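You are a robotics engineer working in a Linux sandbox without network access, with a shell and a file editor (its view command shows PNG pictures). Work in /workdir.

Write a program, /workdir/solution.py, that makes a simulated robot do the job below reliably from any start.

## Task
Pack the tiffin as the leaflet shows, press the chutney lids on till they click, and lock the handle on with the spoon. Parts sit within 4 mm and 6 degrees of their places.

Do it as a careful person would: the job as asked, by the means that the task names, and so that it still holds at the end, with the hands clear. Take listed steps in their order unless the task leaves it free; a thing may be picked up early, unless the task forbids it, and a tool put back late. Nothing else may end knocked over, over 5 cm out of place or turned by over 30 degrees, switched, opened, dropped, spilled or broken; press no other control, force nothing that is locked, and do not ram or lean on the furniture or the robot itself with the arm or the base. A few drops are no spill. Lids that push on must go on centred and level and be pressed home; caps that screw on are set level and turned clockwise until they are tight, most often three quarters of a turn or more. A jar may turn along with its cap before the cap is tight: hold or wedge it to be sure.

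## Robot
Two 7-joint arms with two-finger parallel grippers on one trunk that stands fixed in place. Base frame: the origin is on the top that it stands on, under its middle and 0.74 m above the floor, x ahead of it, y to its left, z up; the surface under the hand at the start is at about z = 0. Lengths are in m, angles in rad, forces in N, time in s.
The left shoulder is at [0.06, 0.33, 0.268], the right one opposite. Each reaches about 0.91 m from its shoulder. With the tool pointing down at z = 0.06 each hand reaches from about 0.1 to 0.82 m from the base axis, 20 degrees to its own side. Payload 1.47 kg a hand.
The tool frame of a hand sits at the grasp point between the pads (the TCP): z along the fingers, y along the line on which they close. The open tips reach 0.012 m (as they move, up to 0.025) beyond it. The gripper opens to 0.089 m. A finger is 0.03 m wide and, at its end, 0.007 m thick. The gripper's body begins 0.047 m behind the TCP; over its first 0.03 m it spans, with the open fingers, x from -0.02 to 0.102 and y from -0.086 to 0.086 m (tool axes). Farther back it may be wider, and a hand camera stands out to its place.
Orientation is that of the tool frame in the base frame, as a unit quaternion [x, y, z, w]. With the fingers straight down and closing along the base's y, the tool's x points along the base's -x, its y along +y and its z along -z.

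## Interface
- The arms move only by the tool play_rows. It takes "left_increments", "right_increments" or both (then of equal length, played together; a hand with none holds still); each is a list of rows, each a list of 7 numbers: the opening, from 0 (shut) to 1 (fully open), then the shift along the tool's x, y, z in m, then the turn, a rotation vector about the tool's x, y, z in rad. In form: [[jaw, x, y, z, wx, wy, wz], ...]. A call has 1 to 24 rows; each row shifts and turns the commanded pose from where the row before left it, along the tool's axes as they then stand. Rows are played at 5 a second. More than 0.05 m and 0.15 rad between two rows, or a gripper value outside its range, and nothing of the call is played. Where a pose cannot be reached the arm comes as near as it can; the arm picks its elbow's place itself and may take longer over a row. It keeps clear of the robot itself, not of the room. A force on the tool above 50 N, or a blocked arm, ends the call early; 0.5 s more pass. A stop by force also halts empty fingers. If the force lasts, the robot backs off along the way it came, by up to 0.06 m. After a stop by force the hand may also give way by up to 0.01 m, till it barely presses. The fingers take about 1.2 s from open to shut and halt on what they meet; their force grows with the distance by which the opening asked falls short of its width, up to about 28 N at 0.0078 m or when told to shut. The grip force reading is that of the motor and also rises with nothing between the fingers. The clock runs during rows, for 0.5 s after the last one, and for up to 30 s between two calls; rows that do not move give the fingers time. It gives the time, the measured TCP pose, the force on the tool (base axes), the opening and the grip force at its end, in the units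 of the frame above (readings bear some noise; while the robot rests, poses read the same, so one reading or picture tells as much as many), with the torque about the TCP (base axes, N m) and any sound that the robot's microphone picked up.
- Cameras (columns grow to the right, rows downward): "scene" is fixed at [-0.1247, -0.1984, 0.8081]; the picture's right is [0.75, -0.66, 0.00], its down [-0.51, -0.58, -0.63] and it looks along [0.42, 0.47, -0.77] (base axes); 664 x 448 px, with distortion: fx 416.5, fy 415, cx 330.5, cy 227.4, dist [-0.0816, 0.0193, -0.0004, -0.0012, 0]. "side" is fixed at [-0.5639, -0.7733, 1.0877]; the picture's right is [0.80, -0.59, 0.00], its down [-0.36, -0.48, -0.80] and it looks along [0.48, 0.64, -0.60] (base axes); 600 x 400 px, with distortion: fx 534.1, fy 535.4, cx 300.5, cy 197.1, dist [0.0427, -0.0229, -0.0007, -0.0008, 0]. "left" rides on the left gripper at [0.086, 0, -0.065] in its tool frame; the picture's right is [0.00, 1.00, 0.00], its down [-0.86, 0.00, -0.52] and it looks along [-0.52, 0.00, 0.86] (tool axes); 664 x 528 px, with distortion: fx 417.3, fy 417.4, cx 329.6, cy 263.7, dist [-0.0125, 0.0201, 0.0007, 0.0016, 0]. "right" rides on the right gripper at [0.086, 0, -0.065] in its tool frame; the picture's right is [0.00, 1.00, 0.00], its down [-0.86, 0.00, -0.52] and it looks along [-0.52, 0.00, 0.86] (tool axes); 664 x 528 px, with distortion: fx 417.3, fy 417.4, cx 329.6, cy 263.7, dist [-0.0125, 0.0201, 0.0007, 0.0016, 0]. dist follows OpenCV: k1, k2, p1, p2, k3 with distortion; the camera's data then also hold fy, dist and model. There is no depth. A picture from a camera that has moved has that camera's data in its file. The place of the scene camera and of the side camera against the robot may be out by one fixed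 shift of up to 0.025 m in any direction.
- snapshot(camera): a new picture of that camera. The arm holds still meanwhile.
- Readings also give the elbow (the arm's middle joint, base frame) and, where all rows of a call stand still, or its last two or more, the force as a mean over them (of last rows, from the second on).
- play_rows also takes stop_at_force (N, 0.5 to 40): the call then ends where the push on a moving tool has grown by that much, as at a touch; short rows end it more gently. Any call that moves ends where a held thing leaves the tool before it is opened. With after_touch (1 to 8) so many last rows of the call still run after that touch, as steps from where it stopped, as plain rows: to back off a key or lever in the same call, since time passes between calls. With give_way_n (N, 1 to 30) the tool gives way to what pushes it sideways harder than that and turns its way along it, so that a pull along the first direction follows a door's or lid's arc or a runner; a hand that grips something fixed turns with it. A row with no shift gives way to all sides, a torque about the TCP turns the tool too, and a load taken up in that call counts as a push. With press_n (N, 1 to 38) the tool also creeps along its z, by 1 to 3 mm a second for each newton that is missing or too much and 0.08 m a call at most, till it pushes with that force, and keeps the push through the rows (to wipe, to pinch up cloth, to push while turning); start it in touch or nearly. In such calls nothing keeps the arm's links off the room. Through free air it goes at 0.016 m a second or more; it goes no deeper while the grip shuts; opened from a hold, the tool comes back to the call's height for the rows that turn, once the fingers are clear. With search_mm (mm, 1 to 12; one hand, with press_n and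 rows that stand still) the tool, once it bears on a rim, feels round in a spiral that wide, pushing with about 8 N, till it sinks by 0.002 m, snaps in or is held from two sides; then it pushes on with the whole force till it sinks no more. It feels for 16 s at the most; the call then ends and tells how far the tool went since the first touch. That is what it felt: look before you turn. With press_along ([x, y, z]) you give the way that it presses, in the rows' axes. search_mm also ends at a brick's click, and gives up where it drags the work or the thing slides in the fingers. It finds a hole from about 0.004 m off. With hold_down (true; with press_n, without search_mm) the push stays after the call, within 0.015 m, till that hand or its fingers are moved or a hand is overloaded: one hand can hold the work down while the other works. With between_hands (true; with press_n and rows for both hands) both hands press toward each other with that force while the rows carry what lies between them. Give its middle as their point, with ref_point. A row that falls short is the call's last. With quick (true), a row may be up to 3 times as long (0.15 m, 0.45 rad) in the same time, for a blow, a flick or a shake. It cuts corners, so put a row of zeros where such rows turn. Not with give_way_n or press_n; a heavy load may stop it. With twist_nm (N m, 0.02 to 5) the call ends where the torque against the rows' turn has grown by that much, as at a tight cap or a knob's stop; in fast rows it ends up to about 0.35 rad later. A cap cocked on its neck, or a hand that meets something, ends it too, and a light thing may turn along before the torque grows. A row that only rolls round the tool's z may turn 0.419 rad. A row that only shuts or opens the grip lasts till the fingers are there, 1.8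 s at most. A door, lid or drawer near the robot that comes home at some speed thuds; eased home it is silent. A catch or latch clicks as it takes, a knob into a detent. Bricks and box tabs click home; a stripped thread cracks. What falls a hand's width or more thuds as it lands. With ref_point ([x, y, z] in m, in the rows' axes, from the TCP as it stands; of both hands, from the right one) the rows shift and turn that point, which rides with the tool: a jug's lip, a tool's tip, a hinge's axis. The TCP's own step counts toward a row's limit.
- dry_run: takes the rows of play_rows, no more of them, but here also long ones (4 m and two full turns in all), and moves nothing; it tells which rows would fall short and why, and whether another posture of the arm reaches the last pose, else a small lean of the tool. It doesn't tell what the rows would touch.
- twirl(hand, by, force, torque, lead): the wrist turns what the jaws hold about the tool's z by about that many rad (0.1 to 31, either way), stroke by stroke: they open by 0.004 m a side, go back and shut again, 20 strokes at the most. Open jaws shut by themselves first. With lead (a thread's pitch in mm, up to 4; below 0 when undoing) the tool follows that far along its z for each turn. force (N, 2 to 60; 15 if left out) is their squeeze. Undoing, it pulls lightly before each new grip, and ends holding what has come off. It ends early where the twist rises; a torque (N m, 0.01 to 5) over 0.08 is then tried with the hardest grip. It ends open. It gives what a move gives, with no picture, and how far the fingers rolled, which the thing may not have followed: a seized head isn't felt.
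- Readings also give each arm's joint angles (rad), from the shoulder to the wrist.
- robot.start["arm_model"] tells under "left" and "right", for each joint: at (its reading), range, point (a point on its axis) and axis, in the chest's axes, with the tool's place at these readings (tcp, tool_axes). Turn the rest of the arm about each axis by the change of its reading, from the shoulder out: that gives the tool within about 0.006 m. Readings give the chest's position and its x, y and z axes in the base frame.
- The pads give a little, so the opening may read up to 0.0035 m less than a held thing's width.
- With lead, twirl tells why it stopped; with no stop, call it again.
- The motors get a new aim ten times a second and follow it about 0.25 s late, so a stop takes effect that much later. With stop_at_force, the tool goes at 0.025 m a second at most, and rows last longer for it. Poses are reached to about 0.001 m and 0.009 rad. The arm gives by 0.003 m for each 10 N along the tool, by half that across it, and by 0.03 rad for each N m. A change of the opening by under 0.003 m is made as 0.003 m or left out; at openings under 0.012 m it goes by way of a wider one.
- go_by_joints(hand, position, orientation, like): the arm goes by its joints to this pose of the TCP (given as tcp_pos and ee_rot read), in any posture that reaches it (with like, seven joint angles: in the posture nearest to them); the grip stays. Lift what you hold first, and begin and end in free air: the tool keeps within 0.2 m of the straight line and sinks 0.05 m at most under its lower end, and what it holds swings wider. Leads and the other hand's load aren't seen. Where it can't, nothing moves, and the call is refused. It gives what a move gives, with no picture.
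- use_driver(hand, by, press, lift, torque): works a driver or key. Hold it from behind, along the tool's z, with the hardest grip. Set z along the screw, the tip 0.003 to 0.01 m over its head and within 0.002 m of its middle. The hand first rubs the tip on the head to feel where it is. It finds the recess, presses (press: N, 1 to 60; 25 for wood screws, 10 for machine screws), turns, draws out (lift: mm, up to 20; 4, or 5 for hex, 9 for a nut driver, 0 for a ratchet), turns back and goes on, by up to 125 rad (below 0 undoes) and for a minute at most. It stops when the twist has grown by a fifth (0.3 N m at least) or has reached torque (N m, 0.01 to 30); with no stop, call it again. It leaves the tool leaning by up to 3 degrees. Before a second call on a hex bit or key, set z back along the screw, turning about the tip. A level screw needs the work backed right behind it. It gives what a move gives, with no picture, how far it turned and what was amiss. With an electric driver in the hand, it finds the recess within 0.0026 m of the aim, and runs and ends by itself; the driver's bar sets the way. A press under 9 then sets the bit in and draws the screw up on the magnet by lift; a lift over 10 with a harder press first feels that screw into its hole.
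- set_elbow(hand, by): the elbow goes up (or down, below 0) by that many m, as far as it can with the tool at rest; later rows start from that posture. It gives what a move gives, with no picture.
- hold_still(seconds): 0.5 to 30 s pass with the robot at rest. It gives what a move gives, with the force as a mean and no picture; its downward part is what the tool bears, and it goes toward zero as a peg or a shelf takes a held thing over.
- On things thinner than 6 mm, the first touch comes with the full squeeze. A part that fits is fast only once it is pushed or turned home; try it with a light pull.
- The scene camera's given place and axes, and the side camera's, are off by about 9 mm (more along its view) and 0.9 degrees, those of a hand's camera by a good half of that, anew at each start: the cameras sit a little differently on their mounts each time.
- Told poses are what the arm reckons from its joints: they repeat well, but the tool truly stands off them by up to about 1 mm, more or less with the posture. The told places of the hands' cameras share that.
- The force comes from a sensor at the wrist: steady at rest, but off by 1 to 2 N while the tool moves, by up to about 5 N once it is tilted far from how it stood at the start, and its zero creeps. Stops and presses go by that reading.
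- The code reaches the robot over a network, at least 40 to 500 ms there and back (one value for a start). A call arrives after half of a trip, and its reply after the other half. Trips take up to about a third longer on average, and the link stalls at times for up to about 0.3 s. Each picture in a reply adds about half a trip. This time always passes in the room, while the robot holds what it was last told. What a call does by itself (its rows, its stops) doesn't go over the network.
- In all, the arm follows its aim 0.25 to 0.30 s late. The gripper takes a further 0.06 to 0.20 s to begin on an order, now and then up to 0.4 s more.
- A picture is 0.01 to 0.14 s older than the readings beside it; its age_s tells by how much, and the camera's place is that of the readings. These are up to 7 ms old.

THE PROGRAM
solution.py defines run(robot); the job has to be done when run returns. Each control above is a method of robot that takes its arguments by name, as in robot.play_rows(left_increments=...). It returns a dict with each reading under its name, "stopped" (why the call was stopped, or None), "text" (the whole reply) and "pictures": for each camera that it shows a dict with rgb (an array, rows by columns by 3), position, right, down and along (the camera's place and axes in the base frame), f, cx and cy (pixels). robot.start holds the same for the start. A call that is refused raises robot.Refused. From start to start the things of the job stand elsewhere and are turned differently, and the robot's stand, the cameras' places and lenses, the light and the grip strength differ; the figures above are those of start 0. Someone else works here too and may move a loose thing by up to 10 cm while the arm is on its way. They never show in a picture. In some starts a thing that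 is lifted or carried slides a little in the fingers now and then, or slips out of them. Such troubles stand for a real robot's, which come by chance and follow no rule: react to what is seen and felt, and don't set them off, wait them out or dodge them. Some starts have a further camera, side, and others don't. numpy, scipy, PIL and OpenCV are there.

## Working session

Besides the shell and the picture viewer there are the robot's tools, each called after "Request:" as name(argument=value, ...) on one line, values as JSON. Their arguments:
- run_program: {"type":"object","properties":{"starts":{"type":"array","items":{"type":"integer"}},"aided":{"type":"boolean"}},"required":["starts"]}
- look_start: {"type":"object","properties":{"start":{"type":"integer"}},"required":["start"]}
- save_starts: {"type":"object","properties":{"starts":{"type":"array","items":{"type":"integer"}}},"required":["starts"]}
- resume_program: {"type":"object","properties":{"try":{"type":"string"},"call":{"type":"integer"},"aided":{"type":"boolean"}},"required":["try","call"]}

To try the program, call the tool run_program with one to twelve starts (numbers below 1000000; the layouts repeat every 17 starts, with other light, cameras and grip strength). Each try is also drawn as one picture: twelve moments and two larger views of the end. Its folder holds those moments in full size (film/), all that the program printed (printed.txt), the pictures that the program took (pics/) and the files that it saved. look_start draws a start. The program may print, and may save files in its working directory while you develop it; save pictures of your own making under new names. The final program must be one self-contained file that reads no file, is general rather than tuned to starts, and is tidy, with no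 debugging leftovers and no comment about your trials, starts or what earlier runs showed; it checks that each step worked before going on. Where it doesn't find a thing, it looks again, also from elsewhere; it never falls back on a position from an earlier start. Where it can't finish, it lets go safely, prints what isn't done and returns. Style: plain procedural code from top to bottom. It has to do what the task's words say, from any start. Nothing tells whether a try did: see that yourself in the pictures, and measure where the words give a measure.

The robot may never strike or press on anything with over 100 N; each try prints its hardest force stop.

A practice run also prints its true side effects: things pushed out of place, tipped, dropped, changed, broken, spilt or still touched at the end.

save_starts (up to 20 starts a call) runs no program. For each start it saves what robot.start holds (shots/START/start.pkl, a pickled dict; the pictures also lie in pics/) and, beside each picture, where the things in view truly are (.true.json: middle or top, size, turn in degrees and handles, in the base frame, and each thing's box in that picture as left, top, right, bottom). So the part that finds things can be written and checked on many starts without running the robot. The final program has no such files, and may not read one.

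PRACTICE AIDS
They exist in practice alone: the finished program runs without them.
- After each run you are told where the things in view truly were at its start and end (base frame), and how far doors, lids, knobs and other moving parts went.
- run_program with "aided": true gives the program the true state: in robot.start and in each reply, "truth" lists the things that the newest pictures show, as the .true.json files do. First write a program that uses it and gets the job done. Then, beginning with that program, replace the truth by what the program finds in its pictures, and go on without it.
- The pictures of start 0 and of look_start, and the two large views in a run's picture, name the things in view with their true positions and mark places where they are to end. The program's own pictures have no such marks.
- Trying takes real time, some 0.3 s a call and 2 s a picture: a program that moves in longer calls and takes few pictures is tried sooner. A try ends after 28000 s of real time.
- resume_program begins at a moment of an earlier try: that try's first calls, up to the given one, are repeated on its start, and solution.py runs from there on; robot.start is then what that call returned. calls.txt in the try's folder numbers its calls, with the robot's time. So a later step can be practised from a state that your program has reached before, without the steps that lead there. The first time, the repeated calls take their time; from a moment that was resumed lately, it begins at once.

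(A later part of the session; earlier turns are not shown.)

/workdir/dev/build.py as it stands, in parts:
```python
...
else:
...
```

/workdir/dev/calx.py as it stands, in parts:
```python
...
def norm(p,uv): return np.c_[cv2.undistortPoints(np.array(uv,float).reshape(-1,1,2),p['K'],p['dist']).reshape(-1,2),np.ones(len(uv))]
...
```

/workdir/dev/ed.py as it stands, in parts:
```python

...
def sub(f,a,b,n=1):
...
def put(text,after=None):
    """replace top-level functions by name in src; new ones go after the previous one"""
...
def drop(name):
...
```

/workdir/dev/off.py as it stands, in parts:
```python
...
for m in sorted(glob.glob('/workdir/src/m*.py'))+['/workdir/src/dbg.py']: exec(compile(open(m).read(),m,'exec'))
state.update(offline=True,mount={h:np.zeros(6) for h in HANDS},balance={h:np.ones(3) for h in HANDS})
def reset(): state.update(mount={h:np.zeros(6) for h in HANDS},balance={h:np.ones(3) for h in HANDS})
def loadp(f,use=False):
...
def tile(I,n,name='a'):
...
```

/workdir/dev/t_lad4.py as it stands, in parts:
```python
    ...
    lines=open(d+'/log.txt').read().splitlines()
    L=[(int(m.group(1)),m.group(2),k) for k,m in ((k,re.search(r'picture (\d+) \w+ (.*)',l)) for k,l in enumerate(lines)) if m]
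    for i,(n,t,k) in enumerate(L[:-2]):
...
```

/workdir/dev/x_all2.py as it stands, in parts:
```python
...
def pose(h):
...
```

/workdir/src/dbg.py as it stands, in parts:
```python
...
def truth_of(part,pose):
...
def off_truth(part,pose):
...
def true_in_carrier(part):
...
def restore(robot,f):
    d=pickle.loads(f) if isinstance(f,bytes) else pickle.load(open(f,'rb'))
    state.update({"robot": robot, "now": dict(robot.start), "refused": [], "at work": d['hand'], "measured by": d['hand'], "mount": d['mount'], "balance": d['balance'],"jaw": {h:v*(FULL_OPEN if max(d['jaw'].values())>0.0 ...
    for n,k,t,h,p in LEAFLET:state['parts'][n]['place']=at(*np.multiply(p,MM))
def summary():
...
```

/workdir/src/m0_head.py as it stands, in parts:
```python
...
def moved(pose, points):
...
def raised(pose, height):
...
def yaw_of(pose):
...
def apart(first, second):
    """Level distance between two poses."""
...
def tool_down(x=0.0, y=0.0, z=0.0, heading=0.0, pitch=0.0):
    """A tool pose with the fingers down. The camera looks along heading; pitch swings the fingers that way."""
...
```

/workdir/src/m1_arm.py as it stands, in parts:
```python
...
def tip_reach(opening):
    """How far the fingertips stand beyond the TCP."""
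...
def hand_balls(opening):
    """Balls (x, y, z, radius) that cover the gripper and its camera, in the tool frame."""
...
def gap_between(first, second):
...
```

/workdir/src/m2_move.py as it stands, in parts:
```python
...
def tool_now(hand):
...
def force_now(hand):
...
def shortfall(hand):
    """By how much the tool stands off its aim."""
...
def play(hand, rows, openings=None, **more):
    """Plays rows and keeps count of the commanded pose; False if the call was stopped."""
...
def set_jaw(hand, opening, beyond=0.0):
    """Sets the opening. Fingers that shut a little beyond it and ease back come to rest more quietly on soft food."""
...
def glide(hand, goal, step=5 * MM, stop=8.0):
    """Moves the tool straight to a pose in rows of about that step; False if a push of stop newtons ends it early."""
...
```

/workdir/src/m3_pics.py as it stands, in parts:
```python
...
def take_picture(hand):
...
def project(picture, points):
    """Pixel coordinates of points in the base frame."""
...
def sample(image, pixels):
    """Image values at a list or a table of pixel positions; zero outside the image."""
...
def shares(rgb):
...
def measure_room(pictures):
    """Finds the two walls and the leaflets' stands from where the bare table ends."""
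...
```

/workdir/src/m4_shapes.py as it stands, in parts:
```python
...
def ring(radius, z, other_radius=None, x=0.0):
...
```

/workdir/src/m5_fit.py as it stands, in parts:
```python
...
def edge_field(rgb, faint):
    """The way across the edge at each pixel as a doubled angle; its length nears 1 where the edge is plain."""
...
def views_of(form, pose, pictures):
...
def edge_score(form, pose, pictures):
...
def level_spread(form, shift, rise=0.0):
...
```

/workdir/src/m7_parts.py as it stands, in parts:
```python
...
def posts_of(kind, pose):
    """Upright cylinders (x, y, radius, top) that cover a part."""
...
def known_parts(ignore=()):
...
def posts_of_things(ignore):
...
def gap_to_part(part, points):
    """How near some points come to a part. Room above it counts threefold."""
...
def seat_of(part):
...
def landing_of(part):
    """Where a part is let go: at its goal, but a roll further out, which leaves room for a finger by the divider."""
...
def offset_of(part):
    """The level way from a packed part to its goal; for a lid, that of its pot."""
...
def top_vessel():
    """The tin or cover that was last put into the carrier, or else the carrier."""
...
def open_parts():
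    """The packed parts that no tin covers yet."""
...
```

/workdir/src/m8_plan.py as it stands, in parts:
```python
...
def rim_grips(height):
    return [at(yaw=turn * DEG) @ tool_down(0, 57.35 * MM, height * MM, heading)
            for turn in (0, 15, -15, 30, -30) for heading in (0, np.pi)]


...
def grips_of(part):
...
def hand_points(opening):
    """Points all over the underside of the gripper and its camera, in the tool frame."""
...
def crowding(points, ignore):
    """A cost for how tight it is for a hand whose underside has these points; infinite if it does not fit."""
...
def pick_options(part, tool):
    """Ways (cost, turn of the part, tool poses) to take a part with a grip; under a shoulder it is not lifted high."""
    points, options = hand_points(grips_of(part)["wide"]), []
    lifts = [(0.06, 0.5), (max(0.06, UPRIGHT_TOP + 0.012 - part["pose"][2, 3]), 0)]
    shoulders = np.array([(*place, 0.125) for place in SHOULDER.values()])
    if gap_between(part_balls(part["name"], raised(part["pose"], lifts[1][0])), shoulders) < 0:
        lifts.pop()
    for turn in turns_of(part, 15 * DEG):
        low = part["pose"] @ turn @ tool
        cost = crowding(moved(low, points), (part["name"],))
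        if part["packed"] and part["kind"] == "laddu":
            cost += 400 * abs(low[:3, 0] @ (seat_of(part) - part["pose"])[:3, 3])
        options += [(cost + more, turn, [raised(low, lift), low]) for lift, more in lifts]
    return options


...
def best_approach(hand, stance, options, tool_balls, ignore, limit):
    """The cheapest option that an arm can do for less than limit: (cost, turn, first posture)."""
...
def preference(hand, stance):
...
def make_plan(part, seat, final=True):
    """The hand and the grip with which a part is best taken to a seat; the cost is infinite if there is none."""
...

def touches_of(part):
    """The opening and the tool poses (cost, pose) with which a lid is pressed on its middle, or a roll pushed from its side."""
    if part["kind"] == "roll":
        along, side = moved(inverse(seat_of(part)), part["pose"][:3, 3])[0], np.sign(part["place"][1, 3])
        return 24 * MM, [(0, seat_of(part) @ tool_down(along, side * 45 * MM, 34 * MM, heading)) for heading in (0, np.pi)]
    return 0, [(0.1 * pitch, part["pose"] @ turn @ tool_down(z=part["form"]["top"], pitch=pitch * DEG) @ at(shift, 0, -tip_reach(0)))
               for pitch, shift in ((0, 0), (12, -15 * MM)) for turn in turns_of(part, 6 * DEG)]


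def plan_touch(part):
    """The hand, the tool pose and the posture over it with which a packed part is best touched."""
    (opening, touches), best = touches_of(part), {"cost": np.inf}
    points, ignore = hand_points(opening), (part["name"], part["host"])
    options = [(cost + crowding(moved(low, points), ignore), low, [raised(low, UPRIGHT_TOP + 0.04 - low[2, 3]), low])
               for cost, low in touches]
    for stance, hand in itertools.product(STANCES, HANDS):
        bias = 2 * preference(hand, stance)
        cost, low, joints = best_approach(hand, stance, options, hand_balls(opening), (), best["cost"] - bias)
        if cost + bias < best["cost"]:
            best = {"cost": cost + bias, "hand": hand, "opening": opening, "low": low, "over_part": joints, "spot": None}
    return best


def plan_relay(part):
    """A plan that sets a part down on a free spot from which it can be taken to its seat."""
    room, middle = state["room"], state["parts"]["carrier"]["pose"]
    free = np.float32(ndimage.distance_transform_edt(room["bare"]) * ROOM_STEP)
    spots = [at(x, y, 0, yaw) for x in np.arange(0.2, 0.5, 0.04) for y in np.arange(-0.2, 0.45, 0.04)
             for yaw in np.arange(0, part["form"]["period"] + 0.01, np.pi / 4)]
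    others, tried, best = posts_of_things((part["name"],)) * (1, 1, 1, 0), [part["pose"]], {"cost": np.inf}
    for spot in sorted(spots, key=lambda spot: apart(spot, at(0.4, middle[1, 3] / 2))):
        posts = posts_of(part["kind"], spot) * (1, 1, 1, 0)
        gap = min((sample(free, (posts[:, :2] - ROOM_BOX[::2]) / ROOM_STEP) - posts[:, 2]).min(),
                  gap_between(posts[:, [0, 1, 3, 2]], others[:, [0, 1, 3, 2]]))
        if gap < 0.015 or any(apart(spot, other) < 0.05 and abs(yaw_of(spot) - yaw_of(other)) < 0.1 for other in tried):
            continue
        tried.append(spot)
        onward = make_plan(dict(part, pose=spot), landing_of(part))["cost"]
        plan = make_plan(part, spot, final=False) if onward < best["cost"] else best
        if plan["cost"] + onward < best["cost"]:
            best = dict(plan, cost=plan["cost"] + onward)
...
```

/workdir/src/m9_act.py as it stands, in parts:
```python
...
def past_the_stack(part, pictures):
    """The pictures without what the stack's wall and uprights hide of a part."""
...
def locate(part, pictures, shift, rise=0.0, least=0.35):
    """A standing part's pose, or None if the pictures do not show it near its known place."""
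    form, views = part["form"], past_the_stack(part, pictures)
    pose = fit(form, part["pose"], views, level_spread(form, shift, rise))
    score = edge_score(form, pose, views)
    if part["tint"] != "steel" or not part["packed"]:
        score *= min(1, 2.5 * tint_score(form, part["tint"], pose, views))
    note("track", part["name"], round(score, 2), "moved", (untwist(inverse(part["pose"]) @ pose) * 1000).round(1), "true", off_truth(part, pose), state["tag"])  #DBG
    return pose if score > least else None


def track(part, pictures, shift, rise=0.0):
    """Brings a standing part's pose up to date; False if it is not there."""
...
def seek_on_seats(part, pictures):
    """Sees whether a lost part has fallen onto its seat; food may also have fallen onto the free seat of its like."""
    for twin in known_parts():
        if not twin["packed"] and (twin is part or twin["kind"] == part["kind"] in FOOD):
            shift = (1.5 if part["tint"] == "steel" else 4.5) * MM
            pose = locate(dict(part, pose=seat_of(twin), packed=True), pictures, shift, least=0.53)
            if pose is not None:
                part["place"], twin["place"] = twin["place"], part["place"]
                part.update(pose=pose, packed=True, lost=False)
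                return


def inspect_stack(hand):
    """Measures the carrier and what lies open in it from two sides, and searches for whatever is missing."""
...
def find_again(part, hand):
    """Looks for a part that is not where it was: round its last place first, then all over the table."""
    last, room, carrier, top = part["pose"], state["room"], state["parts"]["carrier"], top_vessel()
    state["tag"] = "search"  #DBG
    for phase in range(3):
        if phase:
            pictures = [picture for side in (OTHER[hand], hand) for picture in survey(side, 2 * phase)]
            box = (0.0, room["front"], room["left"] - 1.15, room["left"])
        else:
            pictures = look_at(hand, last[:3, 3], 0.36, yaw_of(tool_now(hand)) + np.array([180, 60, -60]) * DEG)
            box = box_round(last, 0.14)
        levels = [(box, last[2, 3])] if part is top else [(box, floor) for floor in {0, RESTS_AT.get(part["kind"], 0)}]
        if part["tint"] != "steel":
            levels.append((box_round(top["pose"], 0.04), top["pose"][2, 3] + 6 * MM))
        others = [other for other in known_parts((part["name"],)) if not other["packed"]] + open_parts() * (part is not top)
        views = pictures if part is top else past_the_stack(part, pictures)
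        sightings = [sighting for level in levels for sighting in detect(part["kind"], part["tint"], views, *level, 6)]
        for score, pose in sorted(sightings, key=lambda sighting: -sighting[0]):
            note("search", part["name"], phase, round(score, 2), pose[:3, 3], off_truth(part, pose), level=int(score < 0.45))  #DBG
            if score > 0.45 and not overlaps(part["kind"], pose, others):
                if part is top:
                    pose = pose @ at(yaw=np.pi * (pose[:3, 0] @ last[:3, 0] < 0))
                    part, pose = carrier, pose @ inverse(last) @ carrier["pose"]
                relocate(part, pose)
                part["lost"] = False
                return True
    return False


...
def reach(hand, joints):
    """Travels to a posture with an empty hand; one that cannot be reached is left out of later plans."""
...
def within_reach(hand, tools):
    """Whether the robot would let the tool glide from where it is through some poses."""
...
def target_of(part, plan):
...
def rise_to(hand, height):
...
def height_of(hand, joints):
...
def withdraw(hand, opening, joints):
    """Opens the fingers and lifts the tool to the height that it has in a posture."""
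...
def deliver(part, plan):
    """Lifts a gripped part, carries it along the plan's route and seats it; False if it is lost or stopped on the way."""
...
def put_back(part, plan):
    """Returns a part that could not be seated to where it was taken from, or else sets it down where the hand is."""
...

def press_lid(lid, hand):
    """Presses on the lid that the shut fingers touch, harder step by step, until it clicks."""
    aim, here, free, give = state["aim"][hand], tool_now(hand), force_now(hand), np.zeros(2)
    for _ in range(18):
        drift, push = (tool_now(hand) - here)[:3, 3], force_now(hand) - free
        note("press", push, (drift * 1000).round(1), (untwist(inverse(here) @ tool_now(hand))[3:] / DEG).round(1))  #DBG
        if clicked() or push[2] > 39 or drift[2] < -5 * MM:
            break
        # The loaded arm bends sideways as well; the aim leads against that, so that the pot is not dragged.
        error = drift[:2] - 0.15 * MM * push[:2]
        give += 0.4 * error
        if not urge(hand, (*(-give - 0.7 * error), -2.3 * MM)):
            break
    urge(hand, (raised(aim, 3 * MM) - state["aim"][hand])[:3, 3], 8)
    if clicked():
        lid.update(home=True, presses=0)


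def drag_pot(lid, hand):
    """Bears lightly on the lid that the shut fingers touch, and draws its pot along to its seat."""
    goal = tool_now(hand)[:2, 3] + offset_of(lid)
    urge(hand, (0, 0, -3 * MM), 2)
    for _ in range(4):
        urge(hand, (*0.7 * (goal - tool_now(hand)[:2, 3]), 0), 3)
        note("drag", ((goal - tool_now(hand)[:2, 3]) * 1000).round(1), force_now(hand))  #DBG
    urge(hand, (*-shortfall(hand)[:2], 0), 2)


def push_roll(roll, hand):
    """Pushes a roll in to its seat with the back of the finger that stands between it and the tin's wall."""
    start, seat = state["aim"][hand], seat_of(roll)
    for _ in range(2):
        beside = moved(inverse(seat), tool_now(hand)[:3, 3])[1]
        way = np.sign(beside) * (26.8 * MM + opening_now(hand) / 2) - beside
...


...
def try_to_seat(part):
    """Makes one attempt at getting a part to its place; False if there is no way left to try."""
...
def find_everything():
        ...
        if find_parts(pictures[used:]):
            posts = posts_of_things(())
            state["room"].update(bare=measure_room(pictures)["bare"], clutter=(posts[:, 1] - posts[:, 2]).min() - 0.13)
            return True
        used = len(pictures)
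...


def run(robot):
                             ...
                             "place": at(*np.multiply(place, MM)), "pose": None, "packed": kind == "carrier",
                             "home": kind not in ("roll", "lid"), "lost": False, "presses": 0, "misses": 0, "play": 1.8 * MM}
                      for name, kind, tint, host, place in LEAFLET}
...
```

```bash
cd /workdir && sed -n 1,86p src/m5_fit.py; cat > dev/t_roll.py <<'EOF'
exec(open('dev/off.py').read())
import re
def pics_before(d,t):
    N=[int(m.group(2)) for m in (re.search(r'\[([\d.]+)\]\s+picture (\d+) \w+ inspect',l) for l in open(d+'/log.txt')) if m and t-14<float(m.group(1))<=t+.01]
    return [loadp(f'{d}/p{n:03d}.pkl',True) for n in N]
I=[]
for d,t,n in (('runs/050_start49',664.9,'second roll'),('runs/045_start42',560.1,'second roll'),('runs/050_start47',621.4,'first roll')):
    P=pics_before(d,t);part=state['parts'][n];pose=locate(part,P,3*MM);o=truth_of(part,pose);T=pose.copy();T[:2,3]=o['centre'][:2]
    for p in past_the_stack(part,P):
        c=project(p,top_vessel()['pose'][:3,3][None]+(0,0,.02))[0].astype(int);im=np.ascontiguousarray(cv2.resize(np.pad(p['rgb'],((200,200),(200,200),(0,0)))[c[1]+90:c[1]+310,c[0]+90:c[0]+310],None,fx=2,fy=2))
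        for Q,col in ((pose,(255,0,0)),(T,(0,0,255))):
            for _,pts,_ in views_of(part['form'],Q,[p]):
                for x in project(p,moved(Q,pts)):cv2.circle(im,tuple(np.int32((x-c+110)*2)),1,col,-1)
        I.append(im)
    if len(P)<2:I.append(im*0)
tile([I[i] for i in (0,2,4,1,3,5)],3)
EOF
python3 dev/t_roll.py
```

```text
# ---------------------------------------------------------------- finding parts in pictures

def likeness(rgb, tint):
    red, green, red_spread, green_spread = TINTS[tint]
    colour = shares(rgb)
    return np.exp(-0.5 * (((colour[..., 0] - red) / red_spread) ** 2 + ((colour[..., 1] - green) / green_spread) ** 2))


def edge_field(rgb, faint):
    """The way across the edge at each pixel as a doubled angle; its length nears 1 where the edge is plain."""
    across, down = (cv2.Scharr(rgb, cv2.CV_32F, *order, scale=1 / 32) for order in ((1, 0), (0, 1)))
    xx, yy, xy = (cv2.transform(a * b, np.ones((1, 3))) for a, b in ((across, across), (down, down), (across, down)))
    return np.dstack([xx - yy, 2 * xy]) / (xx + yy + faint ** 2)[..., None]


def doubled(normals):
    return np.c_[normals[:, 0] ** 2 - normals[:, 1] ** 2, 2 * normals[:, 0] * normals[:, 1]]


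def behind_wall(points, eye, pose, height):
    """Which points the round wall of a tin, or of the stack, hides from the eye."""
    start = moved(inverse(pose), points)
    way = moved(inverse(pose), eye) - start
    a, b = (way[:, :2] ** 2).sum(axis=1) + 1e-12, (way[:, :2] * start[:, :2]).sum(axis=1)
    root = b * b - a * ((start[:, :2] ** 2).sum(axis=1) - 0.0585 ** 2)
    crossings = (-b + np.sqrt(np.maximum(root, 0)) * np.array([[1], [-1]])) / a
    return (root > 0) & np.any((crossings > 0) & (start[:, 2] + crossings * way[:, 2] < height), axis=0)


def edges_in_view(form, pose, picture):
    """The edge points of a part that a picture shows, in the part's frame, and the way across each in the picture."""
    outlines = []
    for body in form["bodies"]:
        corners = cv2.convexHull(np.float32(project(picture, moved(pose, body))), returnPoints=False).ravel()
        outlines.append(body[np.r_[corners, corners[0]]])
    edges = np.vstack([form["edges"], form["details"], dotted(outlines, 2 * MM if len(outlines) == 1 else 10 * MM)])
    points, eye = moved(pose, edges[:, :3]), picture["pose"][:3, 3]
    pixels = project(picture, points)
    along = project(picture, moved(pose, edges[:, :3] + 0.2 * MM * edges[:, 3:])) - pixels
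    shown = sample(picture["seen"], pixels) > 0
    for wall in picture.get("walls", []) + ([(pose, form["top"] - MM)] if form["plan"][0, 2] == 60 * MM else []):
        shown &= ~behind_wall(points, eye, *wall)
    normals = along[:, ::-1] * (1, -1) / (np.linalg.norm(along, axis=1, keepdims=True) + 1e-9)
    return edges[shown, :3], normals[shown]


def views_of(form, pose, pictures):
    views = [(picture, *edges_in_view(form, pose, picture)) for picture in pictures]
    return [view for view in views if len(view[1]) >= 8]


def edge_scores(views, poses):
    """How well the edges agree with the pictures, from 0 to 1, for each of several nearby poses."""
    total = np.zeros(len(poses))
    for picture, points, normals in views:
        pixels = project(picture, points @ poses[:, :3, :3].transpose(0, 2, 1) + poses[:, None, :3, 3])
        total += (sample(picture["field"], pixels) * doubled(normals)).sum(axis=(1, 2))
    return total / max(16, sum(len(points) for _, points, _ in views))


def edge_score(form, pose, pictures):
    return edge_scores(views_of(form, pose, pictures), pose[None])[0]


def tint_score(form, tint, pose, pictures):
    values = [np.zeros(1)]
    for picture in pictures:
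        pixels = project(picture, moved(pose, form["patch"]))
        values.append(likeness(sample(picture["rgb"], pixels), tint)[sample(picture["seen"], pixels) > 0])
    return np.concatenate(values).mean()


def nearest_edges(picture, pixels, normals, reach):
    """How far along each normal the picture's edge lies, in pixels, and how plain it is."""
    steps = np.arange(-2 * reach - 1, 2 * reach + 1.1, 0.25)
    profile = sample(picture["rgb"], pixels[:, None] + steps[:, None] * normals[:, None])
    slope = np.linalg.norm(ndimage.gaussian_filter1d(profile, 2, axis=1, order=1, mode="nearest"), axis=2) * 4
    before, here, after = slope[:, :-2], slope[:, 1:-1], slope[:, 2:]
    merit = ((here >= before) & (here > after)) * here / (here + 12) * np.exp(-0.5 * (steps[1:-1] / reach) ** 2)
    best = (np.arange(len(pixels)), merit.argmax(axis=1))
    between = (after[best] - before[best]) / (2 * (2 * here[best] - before[best] - after[best]) + 1e-6)
    return steps[1:-1][best[1]] + 0.25 * np.clip(between, -1, 1), (merit[best] > 0) * here[best] ** 2 / (here[best] ** 2 + 40)

Traceback (most recent call last):
  File "/workdir/dev/t_roll.py", line 8, in <module>
    P=pics_before(d,t);part=state['parts'][n];pose=locate(part,P,3*MM);o=truth_of(part,pose);T=pose.copy();T[:2,3]=o['centre'][:2]
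                                                   ~~~~~~^^^^^^^^^^^^^
  File "/workdir/src/m9_act.py", line 25, in locate
    note("track", part["name"], round(score, 2), "moved", (untwist(inverse(part["pose"]) @ pose) * 1000).round(1), "true", off_truth(part, pose), state["tag"])  #DBG
                                                                                                                                                  ~~~~~^^^^^^^
KeyError: 'tag'
```

View /workdir/pics/a.png

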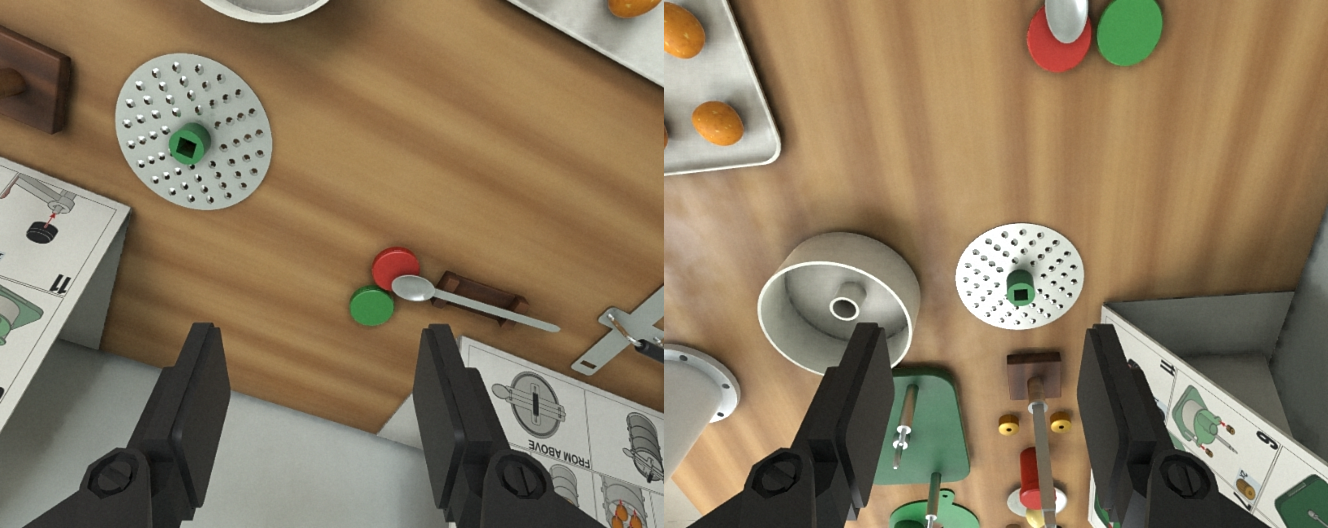

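```bash
cd /workdir && sed -i 's/^state.update(offline=True,/state.update(tag="",offline=True,/' dev/off.py && python3 dev/t_roll.py
```

```text
[0] track second roll 0.68 moved [ 0.9  5.9 -0.  -0.  -0.  -1.4] true [-0.  -5.2  0.7] y-0.7 t0/0 
[0] track second roll 0.66 moved [ 0.9  5.7 -0.  -0.   0.  -0.2] true [-1.4 -3.1  0.8] y0.2 t0/0 
[0] track first roll 0.62 moved [  0.1  -2.6  -0.    0.    0.  -16.3] true [ 0.1  2.5 -0.6] y1.1 t0/0 
```

View /workdir/pics/a.png

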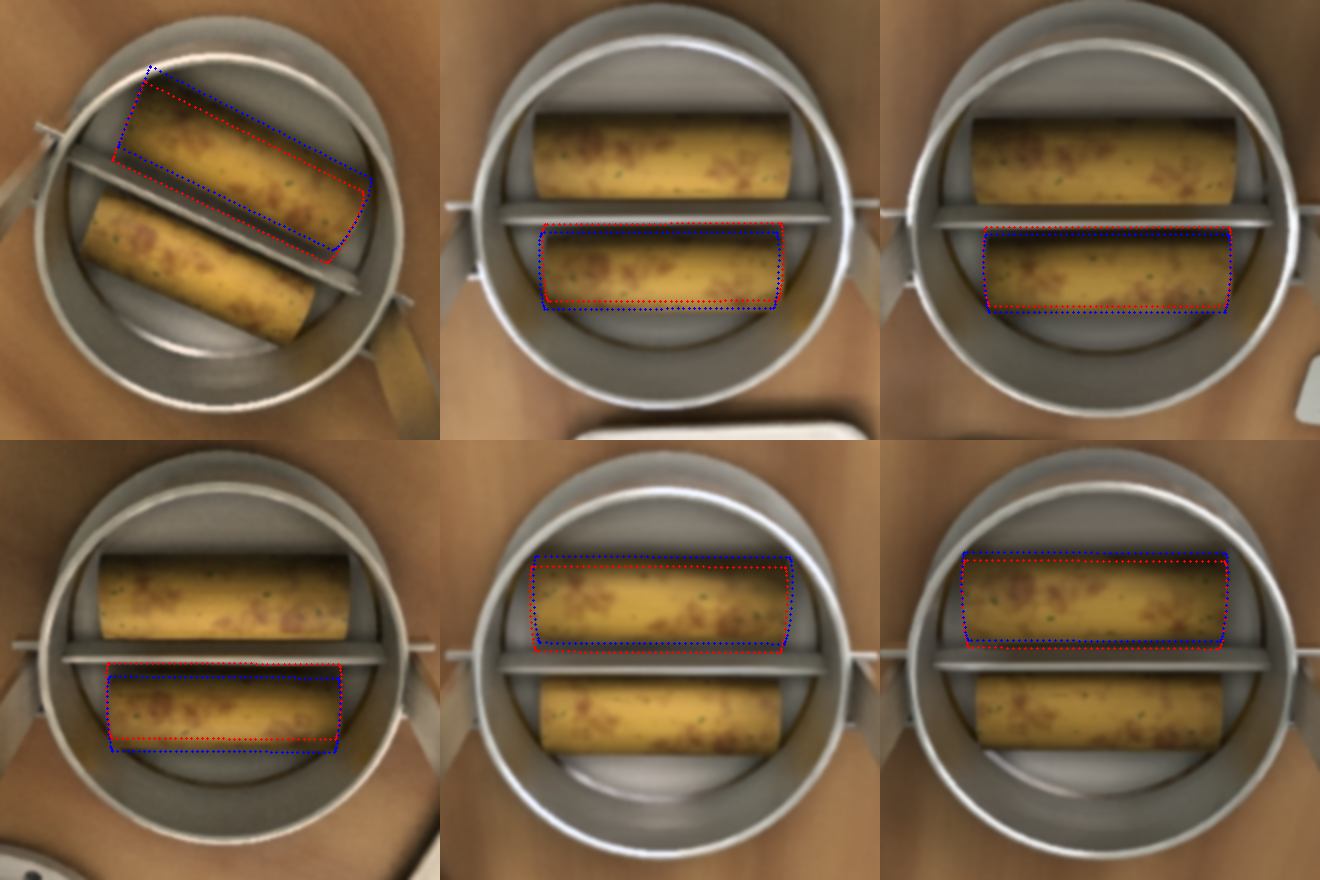

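```bash
cd /workdir && sed -n '20,29p;78,92p' src/m3_pics.py; cat > dev/t_roll2.py <<'EOF'
exec(open('dev/off.py').read())
import re
kind=sys.argv[1];S=[]
note=lambda *a,**k:None
def chroma(p,k,faint,mix=0):
    rgb=np.float32(shares(p['rgb'])*k+mix*p['rgb']);return dict(p,rgb=rgb,field=edge_field(rgb,faint))
V={'plain':lambda p:p,'c400/6':lambda p:chroma(p,400,6),'c400/10':lambda p:chroma(p,400,10),'c400/16':lambda p:chroma(p,400,16),'mix':lambda p:chroma(p,400,12,0.3)}
E={k:[] for k in V}
for d in sys.argv[2:]:
    N=[]
    for l in open(d+'/log.txt'):
        m=re.search(r'picture (\d+) \w+ (.*)',l)
        if m:N=(N+[int(m.group(1))])[-2:] if m.group(2)=='inspect' else []
        m=re.search(r'track (\w+ %s) .* inspect'%kind,l)
        if m and N:
            P=[loadp(f'{d}/p{n:03d}.pkl',True) for n in N];part=state['parts'][m.group(1)]
            if not part['packed']:continue
            top=top_vessel();track(top,P,1.5*MM,.7*MM);o=truth_of(top,top['pose']);b=np.array(o['centre'])-top['pose'][:3,3];o=truth_of(part,part['pose'])
            if o is None:continue
            for k,f in V.items():
                W=[f(p) for p in past_the_stack(part,P)];pose=fit(part['form'],part['pose'],W,level_spread(part['form'],3*MM))
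                e=top['pose'][:3,:3].T@(np.array(o['centre'])-pose[:3,3]-b)*1000
                if abs(e[:2]).max()<20:E[k].append([*e[:2]*np.where(part['place'][:2,3]<0,-1,1),edge_score(part['form'],pose,W)])
for k,e in E.items():
    e=np.array(e);print(k,len(e),'mean',e.mean(0).round(2),'std',e.std(0).round(2),'worst',np.sort(np.hypot(e[:,0],e[:,1]))[-4:].round(1),'low',e[:,2].min().round(2))
EOF
(python3 dev/t_roll2.py laddu runs/050_* runs/042_start4[015] > /tmp/l.txt 2>&1 &); python3 dev/t_roll2.py roll runs/050_* runs/045* runs/042_start*; python3 dev/t_roll2.py pot runs/050_* runs/042_start*; cat /tmp/l.txt
```

```text
def develop(raw, hand, tool, opening):
    """Turns a camera's reply into a picture that knows where it was taken from."""
    turn = Rotation.from_matrix(np.c_[raw["right"], raw["down"], raw["along"]])
    picture = {"hand": hand, "tool": tool, "opening": opening, "raw": np.asarray(raw["rgb"], np.uint8),
               "told": frame(raw["position"], turn.as_matrix()), "dist": np.array(raw.get("dist", np.zeros(5)), float),
               "lens": np.array([[raw["f"], 0, raw["cx"]], [0, raw.get("fy", raw["f"]), raw["cy"]], [0, 0, 1]])}
    correct(picture)
    return picture


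def masked(picture, hulls, window=None):
    """The picture without what lies behind some convex bodies, or outside a convex window."""
    seen = picture["seen"].copy()
    if window is not None:
        seen &= cv2.erode(cv2.fillConvexPoly(np.zeros_like(seen), outline(picture, window), 1), np.ones((5, 5)))
    for hull in hulls:
        cv2.fillConvexPoly(seen, outline(picture, hull), 0)
        cv2.polylines(seen, [outline(picture, hull)], True, 0, 6)
    return dict(picture, seen=seen)


def shares(rgb):
    return rgb / (rgb.sum(axis=-1, keepdims=True) + 1e-3)


plain 66 mean [-0.15  0.36  0.75] std [0.59 1.24 0.06] worst [3.3 3.5 4.  5.2] low 0.6
c400/6 66 mean [-0.17  0.52  0.73] std [0.66 0.59 0.04] worst [1.7 1.8 1.9 2. ] low 0.66
c400/10 66 mean [-0.17  0.52  0.6 ] std [0.66 0.59 0.04] worst [1.7 1.8 1.9 2. ] low 0.52
c400/16 66 mean [-0.17  0.52  0.43] std [0.66 0.59 0.05] worst [1.7 1.8 1.9 2. ] low 0.35
mix 66 mean [-0.17  0.4   0.62] std [0.64 0.54 0.04] worst [1.4 1.5 1.6 1.6] low 0.52
plain 65 mean [-0.11  0.11  0.77] std [0.48 0.41 0.04] worst [1.  1.  1.  1.1] low 0.67
c400/6 65 mean [-0.12  0.29  0.69] std [0.48 0.45 0.05] worst [1.1 1.2 1.2 1.3] low 0.61
c400/10 65 mean [-0.12  0.29  0.57] std [0.48 0.45 0.07] worst [1.1 1.2 1.2 1.3] low 0.46
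c400/16 65 mean [-0.1   0.32  0.42] std [0.49 0.48 0.08] worst [1.2 1.2 1.3 1.8] low 0.31
mix 65 mean [-0.11  0.27  0.56] std [0.48 0.43 0.06] worst [1.1 1.1 1.1 1.2] low 0.46
plain 145 mean [-0.03 -0.1   0.7 ] std [0.48 0.53 0.04] worst [1.5 1.5 1.5 1.7] low 0.61
c400/6 145 mean [ 0.16 -0.01  0.82] std [0.37 0.43 0.02] worst [1.  1.  1.4 1.5] low 0.77
c400/10 145 mean [ 0.16 -0.01  0.69] std [0.37 0.43 0.02] worst [1.  1.  1.4 1.5] low 0.63
c400/16 145 mean [ 0.16 -0.01  0.52] std [0.37 0.43 0.02] worst [1.  1.  1.4 1.5] low 0.46
mix 145 mean [0.15 0.   0.69] std [0.37 0.43 0.02] worst [1.  1.2 1.3 1.5] low 0.64
```

```bash
cd /workdir && cat > /tmp/e.py <<'EOF'
exec(open('dev/ed.py').read())
put('''
def by_colour(picture):
    """The picture with its changes of brightness played down, so that shade and bare steel show little edge."""
    rgb = np.float32(400 * shares(picture["rgb"]) + 0.3 * picture["rgb"])
    return dict(picture, rgb=rgb, field=edge_field(rgb, 8))
''',after='edge_field')
sub('m9','''    pose = fit(form, part["pose"], views, level_spread(form, shift, rise))
    score = edge_score(form, pose, views)
''','''    edged = [by_colour(view) for view in views] if part["packed"] and part["kind"] in FOOD else views
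    pose = fit(form, part["pose"], edged, level_spread(form, shift, rise))
    score = edge_score(form, pose, edged)
''')
sub('m9','''        others = [other for other in known_parts((part["name"],)) if not other["packed"]] + open_parts() * (part is not top)
''','''        others = [other for other in known_parts((part["name"],))
                  if not other["packed"] and (part["tint"] == "steel" or other["kind"] != "spoon")]
        others += open_parts() * (part is not top)
''')
put('''
def touches_of(part):
    """Tool poses (cost, pose) in which the shut fingers bear on a part's top; on a packed part, only on its middle."""
    return [(0.1 * (pitch + abs(aside)), part["pose"] @ tool_down(0, 0, part["form"]["top"], heading * DEG, pitch * DEG)
             @ at(shift * MM, aside * MM, -tip_reach(0)))
            for pitch, shift in ((0, 0), (12, -15)) for aside in ([0] if part["packed"] else [0, 10, -10, 20, -20])
            for heading in range(0, 360, 6)]


def plan_touch(part, way=None):
    """The hand, the tool pose and the posture over it with which a part is best pressed, or drawn a level way."""
    points, ignore, best = hand_points(0), (part["name"], part["host"]), {"cost": np.inf}
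    options = [(cost + crowding(moved(low, points), ignore[:1 + (part["kind"] == "lid" and part["packed"])]), low,
                [raised(low, UPRIGHT_TOP + 0.04 - low[2, 3]), low]) for cost, low in touches_of(part)]
    for stance, hand in itertools.product(STANCES, HANDS):
        bias = 2 * preference(hand, stance)
        cost, low, joints = best_approach(hand, stance, options, hand_balls(0), (), best["cost"] - bias)
        if cost + bias < best["cost"]:
            best = {"cost": cost + bias, "hand": hand, "low": low, "way": way, "over_part": joints, "spot": None}
    return best


def gaps_round(part, pose):
    """How much room a part in some pose has toward each of the other parts."""
    level = posts_of(part["kind"], pose)[:, [0, 1, 3, 2]] * (1, 1, 0, 1)
    return np.array([gap_between(level, posts_of(other["kind"], other["pose"])[:, [0, 1, 3, 2]] * (1, 1, 0, 1))
                     for other in known_parts((part["name"],))])


def bare_round(part, pose):
    """How much bare table there is round a part in some pose."""
    posts = posts_of(part["kind"], pose)
    return (sample(state["room"]["free"], (posts[:, :2] - ROOM_BOX[::2]) / ROOM_STEP) - posts[:, 2]).min()


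def plan_drawing_out(part):
    """A plan that draws a part out from between or under others, to where the fingers can get round it."""
    least, merits = np.minimum(gaps_round(part, part["pose"]) - MM, 2 * MM), []
    for length, angle in itertools.product((0.01, 0.02, 0.035, 0.05), np.arange(0, 360, 15) * DEG):
        way = length * np.array([np.cos(angle), np.sin(angle)])
        gaps = [gaps_round(part, at(*way * share) @ part["pose"]) for share in (0.1, 0.3, 0.6, 1)]
        if np.all(gaps > least) and gaps[-1].min() > least.min() + 5 * MM:
            bare = 0 if part["kind"] in FOOD else min(bare_round(part, at(*way) @ part["pose"]), 0.01)
            merits.append((min(gaps[-1].min(), 0.02) + 0.5 * bare - 0.1 * length, way))
    return plan_touch(part, max(merits, key=lambda merit: merit[0])[1]) if merits else {"cost": np.inf}


def plan_relay(part):
    """A plan that sets a part down on a free spot from which it can be taken to its seat."""
    handy, tried, best = at(0.4, state["parts"]["carrier"]["pose"][1, 3] / 2), [part["pose"]], {"cost": np.inf}
    spots = [at(x, y, 0, yaw) for x in np.arange(0.2, 0.5, 0.04) for y in np.arange(-0.2, 0.45, 0.04)
             for yaw in np.arange(0, part["form"]["period"] + 0.01, np.pi / 4)]
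    for spot in sorted(spots, key=lambda spot: apart(spot, handy)):
        if bare_round(part, spot) < 0.015 or gaps_round(part, spot).min() < 0.015:
            continue
        if any(apart(spot, other) < 0.05 and abs(yaw_of(spot) - yaw_of(other)) < 0.1 for other in tried):
            continue
        tried.append(spot)
        onward = make_plan(dict(part, pose=spot), landing_of(part))["cost"]
        plan = make_plan(part, spot, final=False) if onward < best["cost"] else best
        if plan["cost"] + onward < best["cost"]:
            best = dict(plan, cost=plan["cost"] + onward)
        if len(tried) >= (4 if best["cost"] < np.inf else 30):
            break
    return best


def choose_plan(part):
    """The next thing to do about a part that is not seated.

    A packed one is pressed or shifted. For a loose one that cannot be taken straight to its seat, one just
    like it is taken; failing that, it is first set down somewhere better, or drawn out into the open.
    """
    if part["packed"]:
        if part["kind"] in ("roll", "lid") and (part["fast"] or part["tries"] <= 3):
            return plan_touch(part, offset_of(part) if part["fast"] else None)
        return make_plan(part, landing_of(part))
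    plan = make_plan(part, landing_of(part))
    for twin in known_parts((part["name"],)):
        if plan["cost"] == np.inf and not twin["packed"] and (twin["kind"], twin["tint"]) == (part["kind"], part["tint"]):
            part["pose"], twin["pose"] = twin["pose"], part["pose"]
            plan = make_plan(part, landing_of(part))
    if plan["cost"] == np.inf or len(state["refused"]) > 8:
        plan = min(plan, plan_relay(part), key=lambda choice: choice["cost"])
    return plan_drawing_out(part) if plan["cost"] == np.inf and part["kind"] in FOOD + ("lid",) else plan
''')
sub('m8','''    points, options = hand_points(grips_of(part)["wide"]), []
''','''    points, options, spoon = hand_points(grips_of(part)["wide"]), [], state["parts"]["spoon"]
    if part["kind"] == "lid" and gap_to_part(spoon, moved(part["pose"], ring(22 * MM, 0))) < 0:
        return options
''')
sub('m8','for turn in (0, 15, -15, 30, -30)','for turn in (0, 15, -15, 30, -30, 50, -50)')
drop('drag_pot');drop('push_roll')
put('''
def drag(hand, way):
    """Bears lightly on what the shut fingers touch, and draws it along a level way."""
    goal, free = tool_now(hand)[:2, 3] + way, force_now(hand)
    for _ in range(6):
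        if (force_now(hand) - free)[2] < 1.3:
            urge(hand, (0, 0, -0.8 * MM))
            note("bear", force_now(hand) - free)  #DBG
    for _ in range(4):
        rest = 0.7 * (goal - tool_now(hand)[:2, 3])
        if not urge(hand, (*rest, 0), 3 + int(np.linalg.norm(rest) / (2 * MM)), stop_at_force=5):
            return
        note("drag", ((goal - tool_now(hand)[:2, 3]) * 1000).round(1), force_now(hand))  #DBG
    urge(hand, (*-shortfall(hand)[:2], 0), 2)


def touch(part, plan):
    """Carries out a plan to press or draw a part; False if the hand does not get there."""
    hand, low = plan["hand"], plan["low"]
    set_jaw(hand, 0)
    if not (reach(hand, plan["over_part"]) and within_reach(hand, [low])):
        return False
    if glide(hand, raised(low, 0.016), 3 * MM, 4):
        low = at(*shortfall(hand)) @ low
        if not (glide(hand, raised(low, 4 * MM), 0.7 * MM, 2.5) and glide(hand, raised(low, -5 * MM), 0.4 * MM, 2)):
            if plan["way"] is None:
                press_lid(part, hand)
            else:
                drag(hand, plan["way"])
                part.update(pose=at(*plan["way"]) @ part["pose"], lost=not part["packed"])
    rise_to(hand, height_of(hand, plan["over_part"]))
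    return True


def is_seated(part):
    """Whether a part is packed and needs no setting right; the more often that was tried, the more is let pass."""
    if not (part["packed"] and part["fast"]):
        return False
    lidded = part["name"] in [other["host"] for other in open_parts()]
    movable = part["kind"] in FOOD + ("pot", "lid", "spoon") and not lidded
    return not movable or np.linalg.norm(offset_of(part)) < (1.8 + 0.25 * part["tries"]) * MM


def pack(part):
    """Takes a part to its place and sees to it that it, and all else that lies open in the carrier, sits right."""
    state["refused"] = []
    for _ in range(30):
        amiss = next((other for other in [part] + open_parts() if not is_seated(other)), None)
        if amiss is None:
            return True
        amiss["tries"] += 1
        if try_to_seat(amiss):
            if amiss["misses"] > 7 or not inspect_stack(state["at work"]):
                break
        elif amiss["packed"] and amiss["fast"]:
            amiss["tries"] = np.inf
            note("no way", amiss["name"], level=-1)  #DBG
        else:
            break
        note(amiss["name"], state["at work"][0], "seen", (-seat_of(amiss)[:2, :2].T @ offset_of(amiss) * 1000).round(1), "true", true_in_carrier(amiss), level=0)  #DBG
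    return False


def shift_over(part, hand):
    """Takes a gripped part the last few millimetres to its seat. A laddu tends to roll, so every other time it is lifted."""
    start, lifted = tool_now(hand), part["kind"] == "laddu" and part["tries"] % 2 == 1
    lift = (2.2 if lifted else 0.5) * MM
    goal = at(*offset_of(part), lift) @ start
    if lifted:
        glide(hand, raised(start, lift), 0.7 * MM, 2.5)
    if glide(hand, goal, 0.7 * MM, 2.5):
        glide(hand, at(*shortfall(hand)[:2] * 0.7, 0.5 * MM - lift) @ goal, 0.7 * MM, 2.5)


def move_part(part, plan):
    """Carries a plan out. What is packed already is only shifted, except for a lid that would not click."""
    hand = plan["hand"]
    part["pose"] = part["pose"] @ plan["pick_turn"]
    if not (steady if part["kind"] == "laddu" and not part["packed"] else pick_up)(part, plan):
        withdraw(hand, plan["wide"], plan["over_part"])
        return
    if part["packed"] and part["kind"] != "lid":
        shift_over(part, hand)
    elif deliver(part, plan):
        part["tries"] = 0
    else:
        state["tag"] = "failed"; take_picture(plan["hand"]); note("FAILED", part["name"], off_truth(part, seat_of(part)), level=0)  #DBG
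        put_back(part, plan)
        part["misses"] += 1
        return
    withdraw(hand, plan["loose"], plan["over_seat"])
    part.update(pose=target_of(part, dict(plan, seat_turn=at())), packed=plan["spot"] is None)
    state["refused"] = state["refused"][-4:]


def urge(hand, way, count=1, **more):
    """Moves the aim a short way in so many rows, whatever the tool bears against; False if that is stopped."""
    return play(hand, [[*state["aim"][hand][:3, :3].T @ way / count, 0.0, 0.0, 0.0]] * count, **more)
''',after='press_lid')
sub('m9','lid.update(home=True, presses=0)','lid.update(fast=True, tries=0)')
sub('m9','''"home": kind not in ("roll", "lid"), "lost": False, "presses": 0, "misses": 0, "play": 1.8 * MM}''','''"fast": kind != "lid", "lost": False, "tries": 0, "misses": 0}''')
sub('m9','''                part.update(pose=pose, packed=True, lost=False)''','''                part.update(pose=pose, packed=True, lost=False, tries=0)''')
sub('m9','''            posts = posts_of_things(())
            state["room"].update(bare=measure_room(pictures)["bare"], clutter=(posts[:, 1] - posts[:, 2]).min() - 0.13)
''','''            posts, bare = posts_of_things(()), measure_room(pictures)["bare"]
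            state["room"].update(bare=bare, free=np.float32(ndimage.distance_transform_edt(bare) * ROOM_STEP),
                                 clutter=(posts[:, 1] - posts[:, 2]).min() - 0.13)
''')
sub('dbg','''{'home':q.get('clicked') or q['kind'] not in ('roll','lid') or (q['kind']=='roll' and q['packed']),'lost':False,'presses':0,'misses':0,'play':0.0018}''','''{'fast':q.get('clicked') or q.get('home') or q['kind']!='lid','lost':False,'tries':0,'misses':0}''')
sub('dbg','''    for n,k,t,h,p in LEAFLET:state''','''    state['room']['free']=np.float32(ndimage.distance_transform_edt(state['room']['bare']) * ROOM_STEP)
    for n,k,t,h,p in LEAFLET:state''')
EOF
python3 /tmp/e.py; grep -n '"home"\|"presses"\|"play"\|"opening"\]' src/m*.py | cut -c1-120; grep -n "picture\| seen" runs/050_start49/log.txt | grep -B1 "second roll.*seen\|green pot.*seen" | cut -c1-100
```

```text
src/m3_pics.py:38:    picture["seen"] = masked(picture, [moved(picture["tool"], hull) for hull in finger_hulls(picture["
375:[664.9]   picture 58 left inspect
380:[664.9] ! second roll l seen [0.9 1.3] true [ 1.  -2.4  0. ] y-1.0 t0/0
383:[664.9] ! second roll l seen [0.9 1.3] true [ 1.  -2.4  0. ] y-1.0 t0/0
--
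555:[995.2]   picture 75 left inspect
560:[995.2] ! green pot l seen [-0.2  0.6] true [-0.6  1.2  0. ] y0.0 t0/0
```

```bash
cd /workdir && cat > dev/x.py <<'EOF'
def run(robot):
    restore(robot,SAVED)
    inspect_stack(state['at work'])
    print(pack(state['parts']['second roll']))
    for n in ('first roll','second roll'):
        p=state['parts'][n];P=p['place']
        for d in (at(2.5*MM,3*MM*np.sign(P[1,3])),at()):
            p['place']=P@d;p['tries']=0
            print(n,pack(p))
    summary()
EOF
python3 dev/build.py runs/050_start49/p058.pkl dev/x.py
```

```text
resume at call 321 inspect
1978 lines
```

Request:
resume_program(try="050_start49", call=321, aided=true)

```text
start 49: the program ran to its end; ended at 1045 s after 191 calls; force stops 0; side effects: none; picture: runs/052_start49/film.png
truly, at the start (base frame, m): tiffin carrier middle [0.242, 0.297, 0.09], turned 115.0 degrees; two-part tiffin tin middle [0.169, 0.485, 0.025], turned -78.0 degrees; two-part tiffin tin middle [0.183, 0.676, 0.025], turned 37.0 degrees; four-part tiffin tin middle [0.497, 0.624, 0.025], turned -104.0 degrees; shallow tiffin cover middle [0.457, 0.405, 0.009], turned -88.0 degrees; carrying handle middle [0.46, 0.263, 0.025], turned -2.0 degrees; locking spoon middle [0.498, 0.085, 0.019], turned -84.0 degrees; cheela roll middle [0.205, 0.14, 0.015], turned 0.0 degrees; cheela roll middle [0.207, 0.08, 0.015], turned 5.0 degrees; laddu middle [0.178, 0.02, 0.019], turned 92.0 degrees; laddu middle [0.179, -0.042, 0.019], turned 162.0 degrees; laddu middle [0.239, 0.022, 0.019], turned -128.0 degrees; laddu middle [0.241, -0.04, 0.019], turned -58.0 degrees; mint chutney pot middle [0.349, 0.03, 0.014], turned 36.0 degrees; tomato chutney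 pot middle [0.631, 0.055, 0.014], turned -64.0 degrees; chutney pot lid middle [0.552, -0.004, 0.005], turned -5.0 degrees
truly, at the end (base frame, m): tiffin carrier middle [0.241, 0.297, 0.09], turned 115.0 degrees; two-part tiffin tin middle [0.242, 0.298, 0.029], turned -65.0 degrees; two-part tiffin tin middle [0.183, 0.676, 0.025], turned 37.0 degrees; four-part tiffin tin middle [0.497, 0.624, 0.025], turned -104.0 degrees; shallow tiffin cover middle [0.457, 0.405, 0.009], turned -88.0 degrees; carrying handle middle [0.46, 0.263, 0.025], turned -2.0 degrees; locking spoon middle [0.498, 0.085, 0.019], turned -84.0 degrees; cheela roll middle [0.26, 0.306, 0.021], turned 115.0 degrees; cheela roll middle [0.224, 0.289, 0.021], turned -66.0 degrees; laddu middle [0.178, 0.02, 0.019], turned 92.0 degrees; laddu middle [0.179, -0.042, 0.019], turned 162.0 degrees; laddu middle [0.239, 0.022, 0.019], turned -128.0 degrees; laddu middle [0.241, -0.04, 0.019], turned -58.0 degrees; mint chutney pot middle [0.349, 0.03, 0.014], turned 36.0 degrees; tomato chutney pot middle [0.631, 0.055, 0.014], turned -64.0 degrees; chutney pot lid middle [0.552, -0.004, 0.005], turned -5.0 degrees
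True
first roll True
first roll True
second roll True
second roll True
{'refused': 8, 'fall short': 2, ' plan ': 12}
2roll r [0.1 0.2 0. ] y-1.0; 1roll r [-0.5 1.3 0. ]; 1roll r [-0.1 2. 0. ]; 2roll r [-0.1 1. 0. ] y-1.0; 2roll r [0.1 0.2 0. ] y-1.0
```

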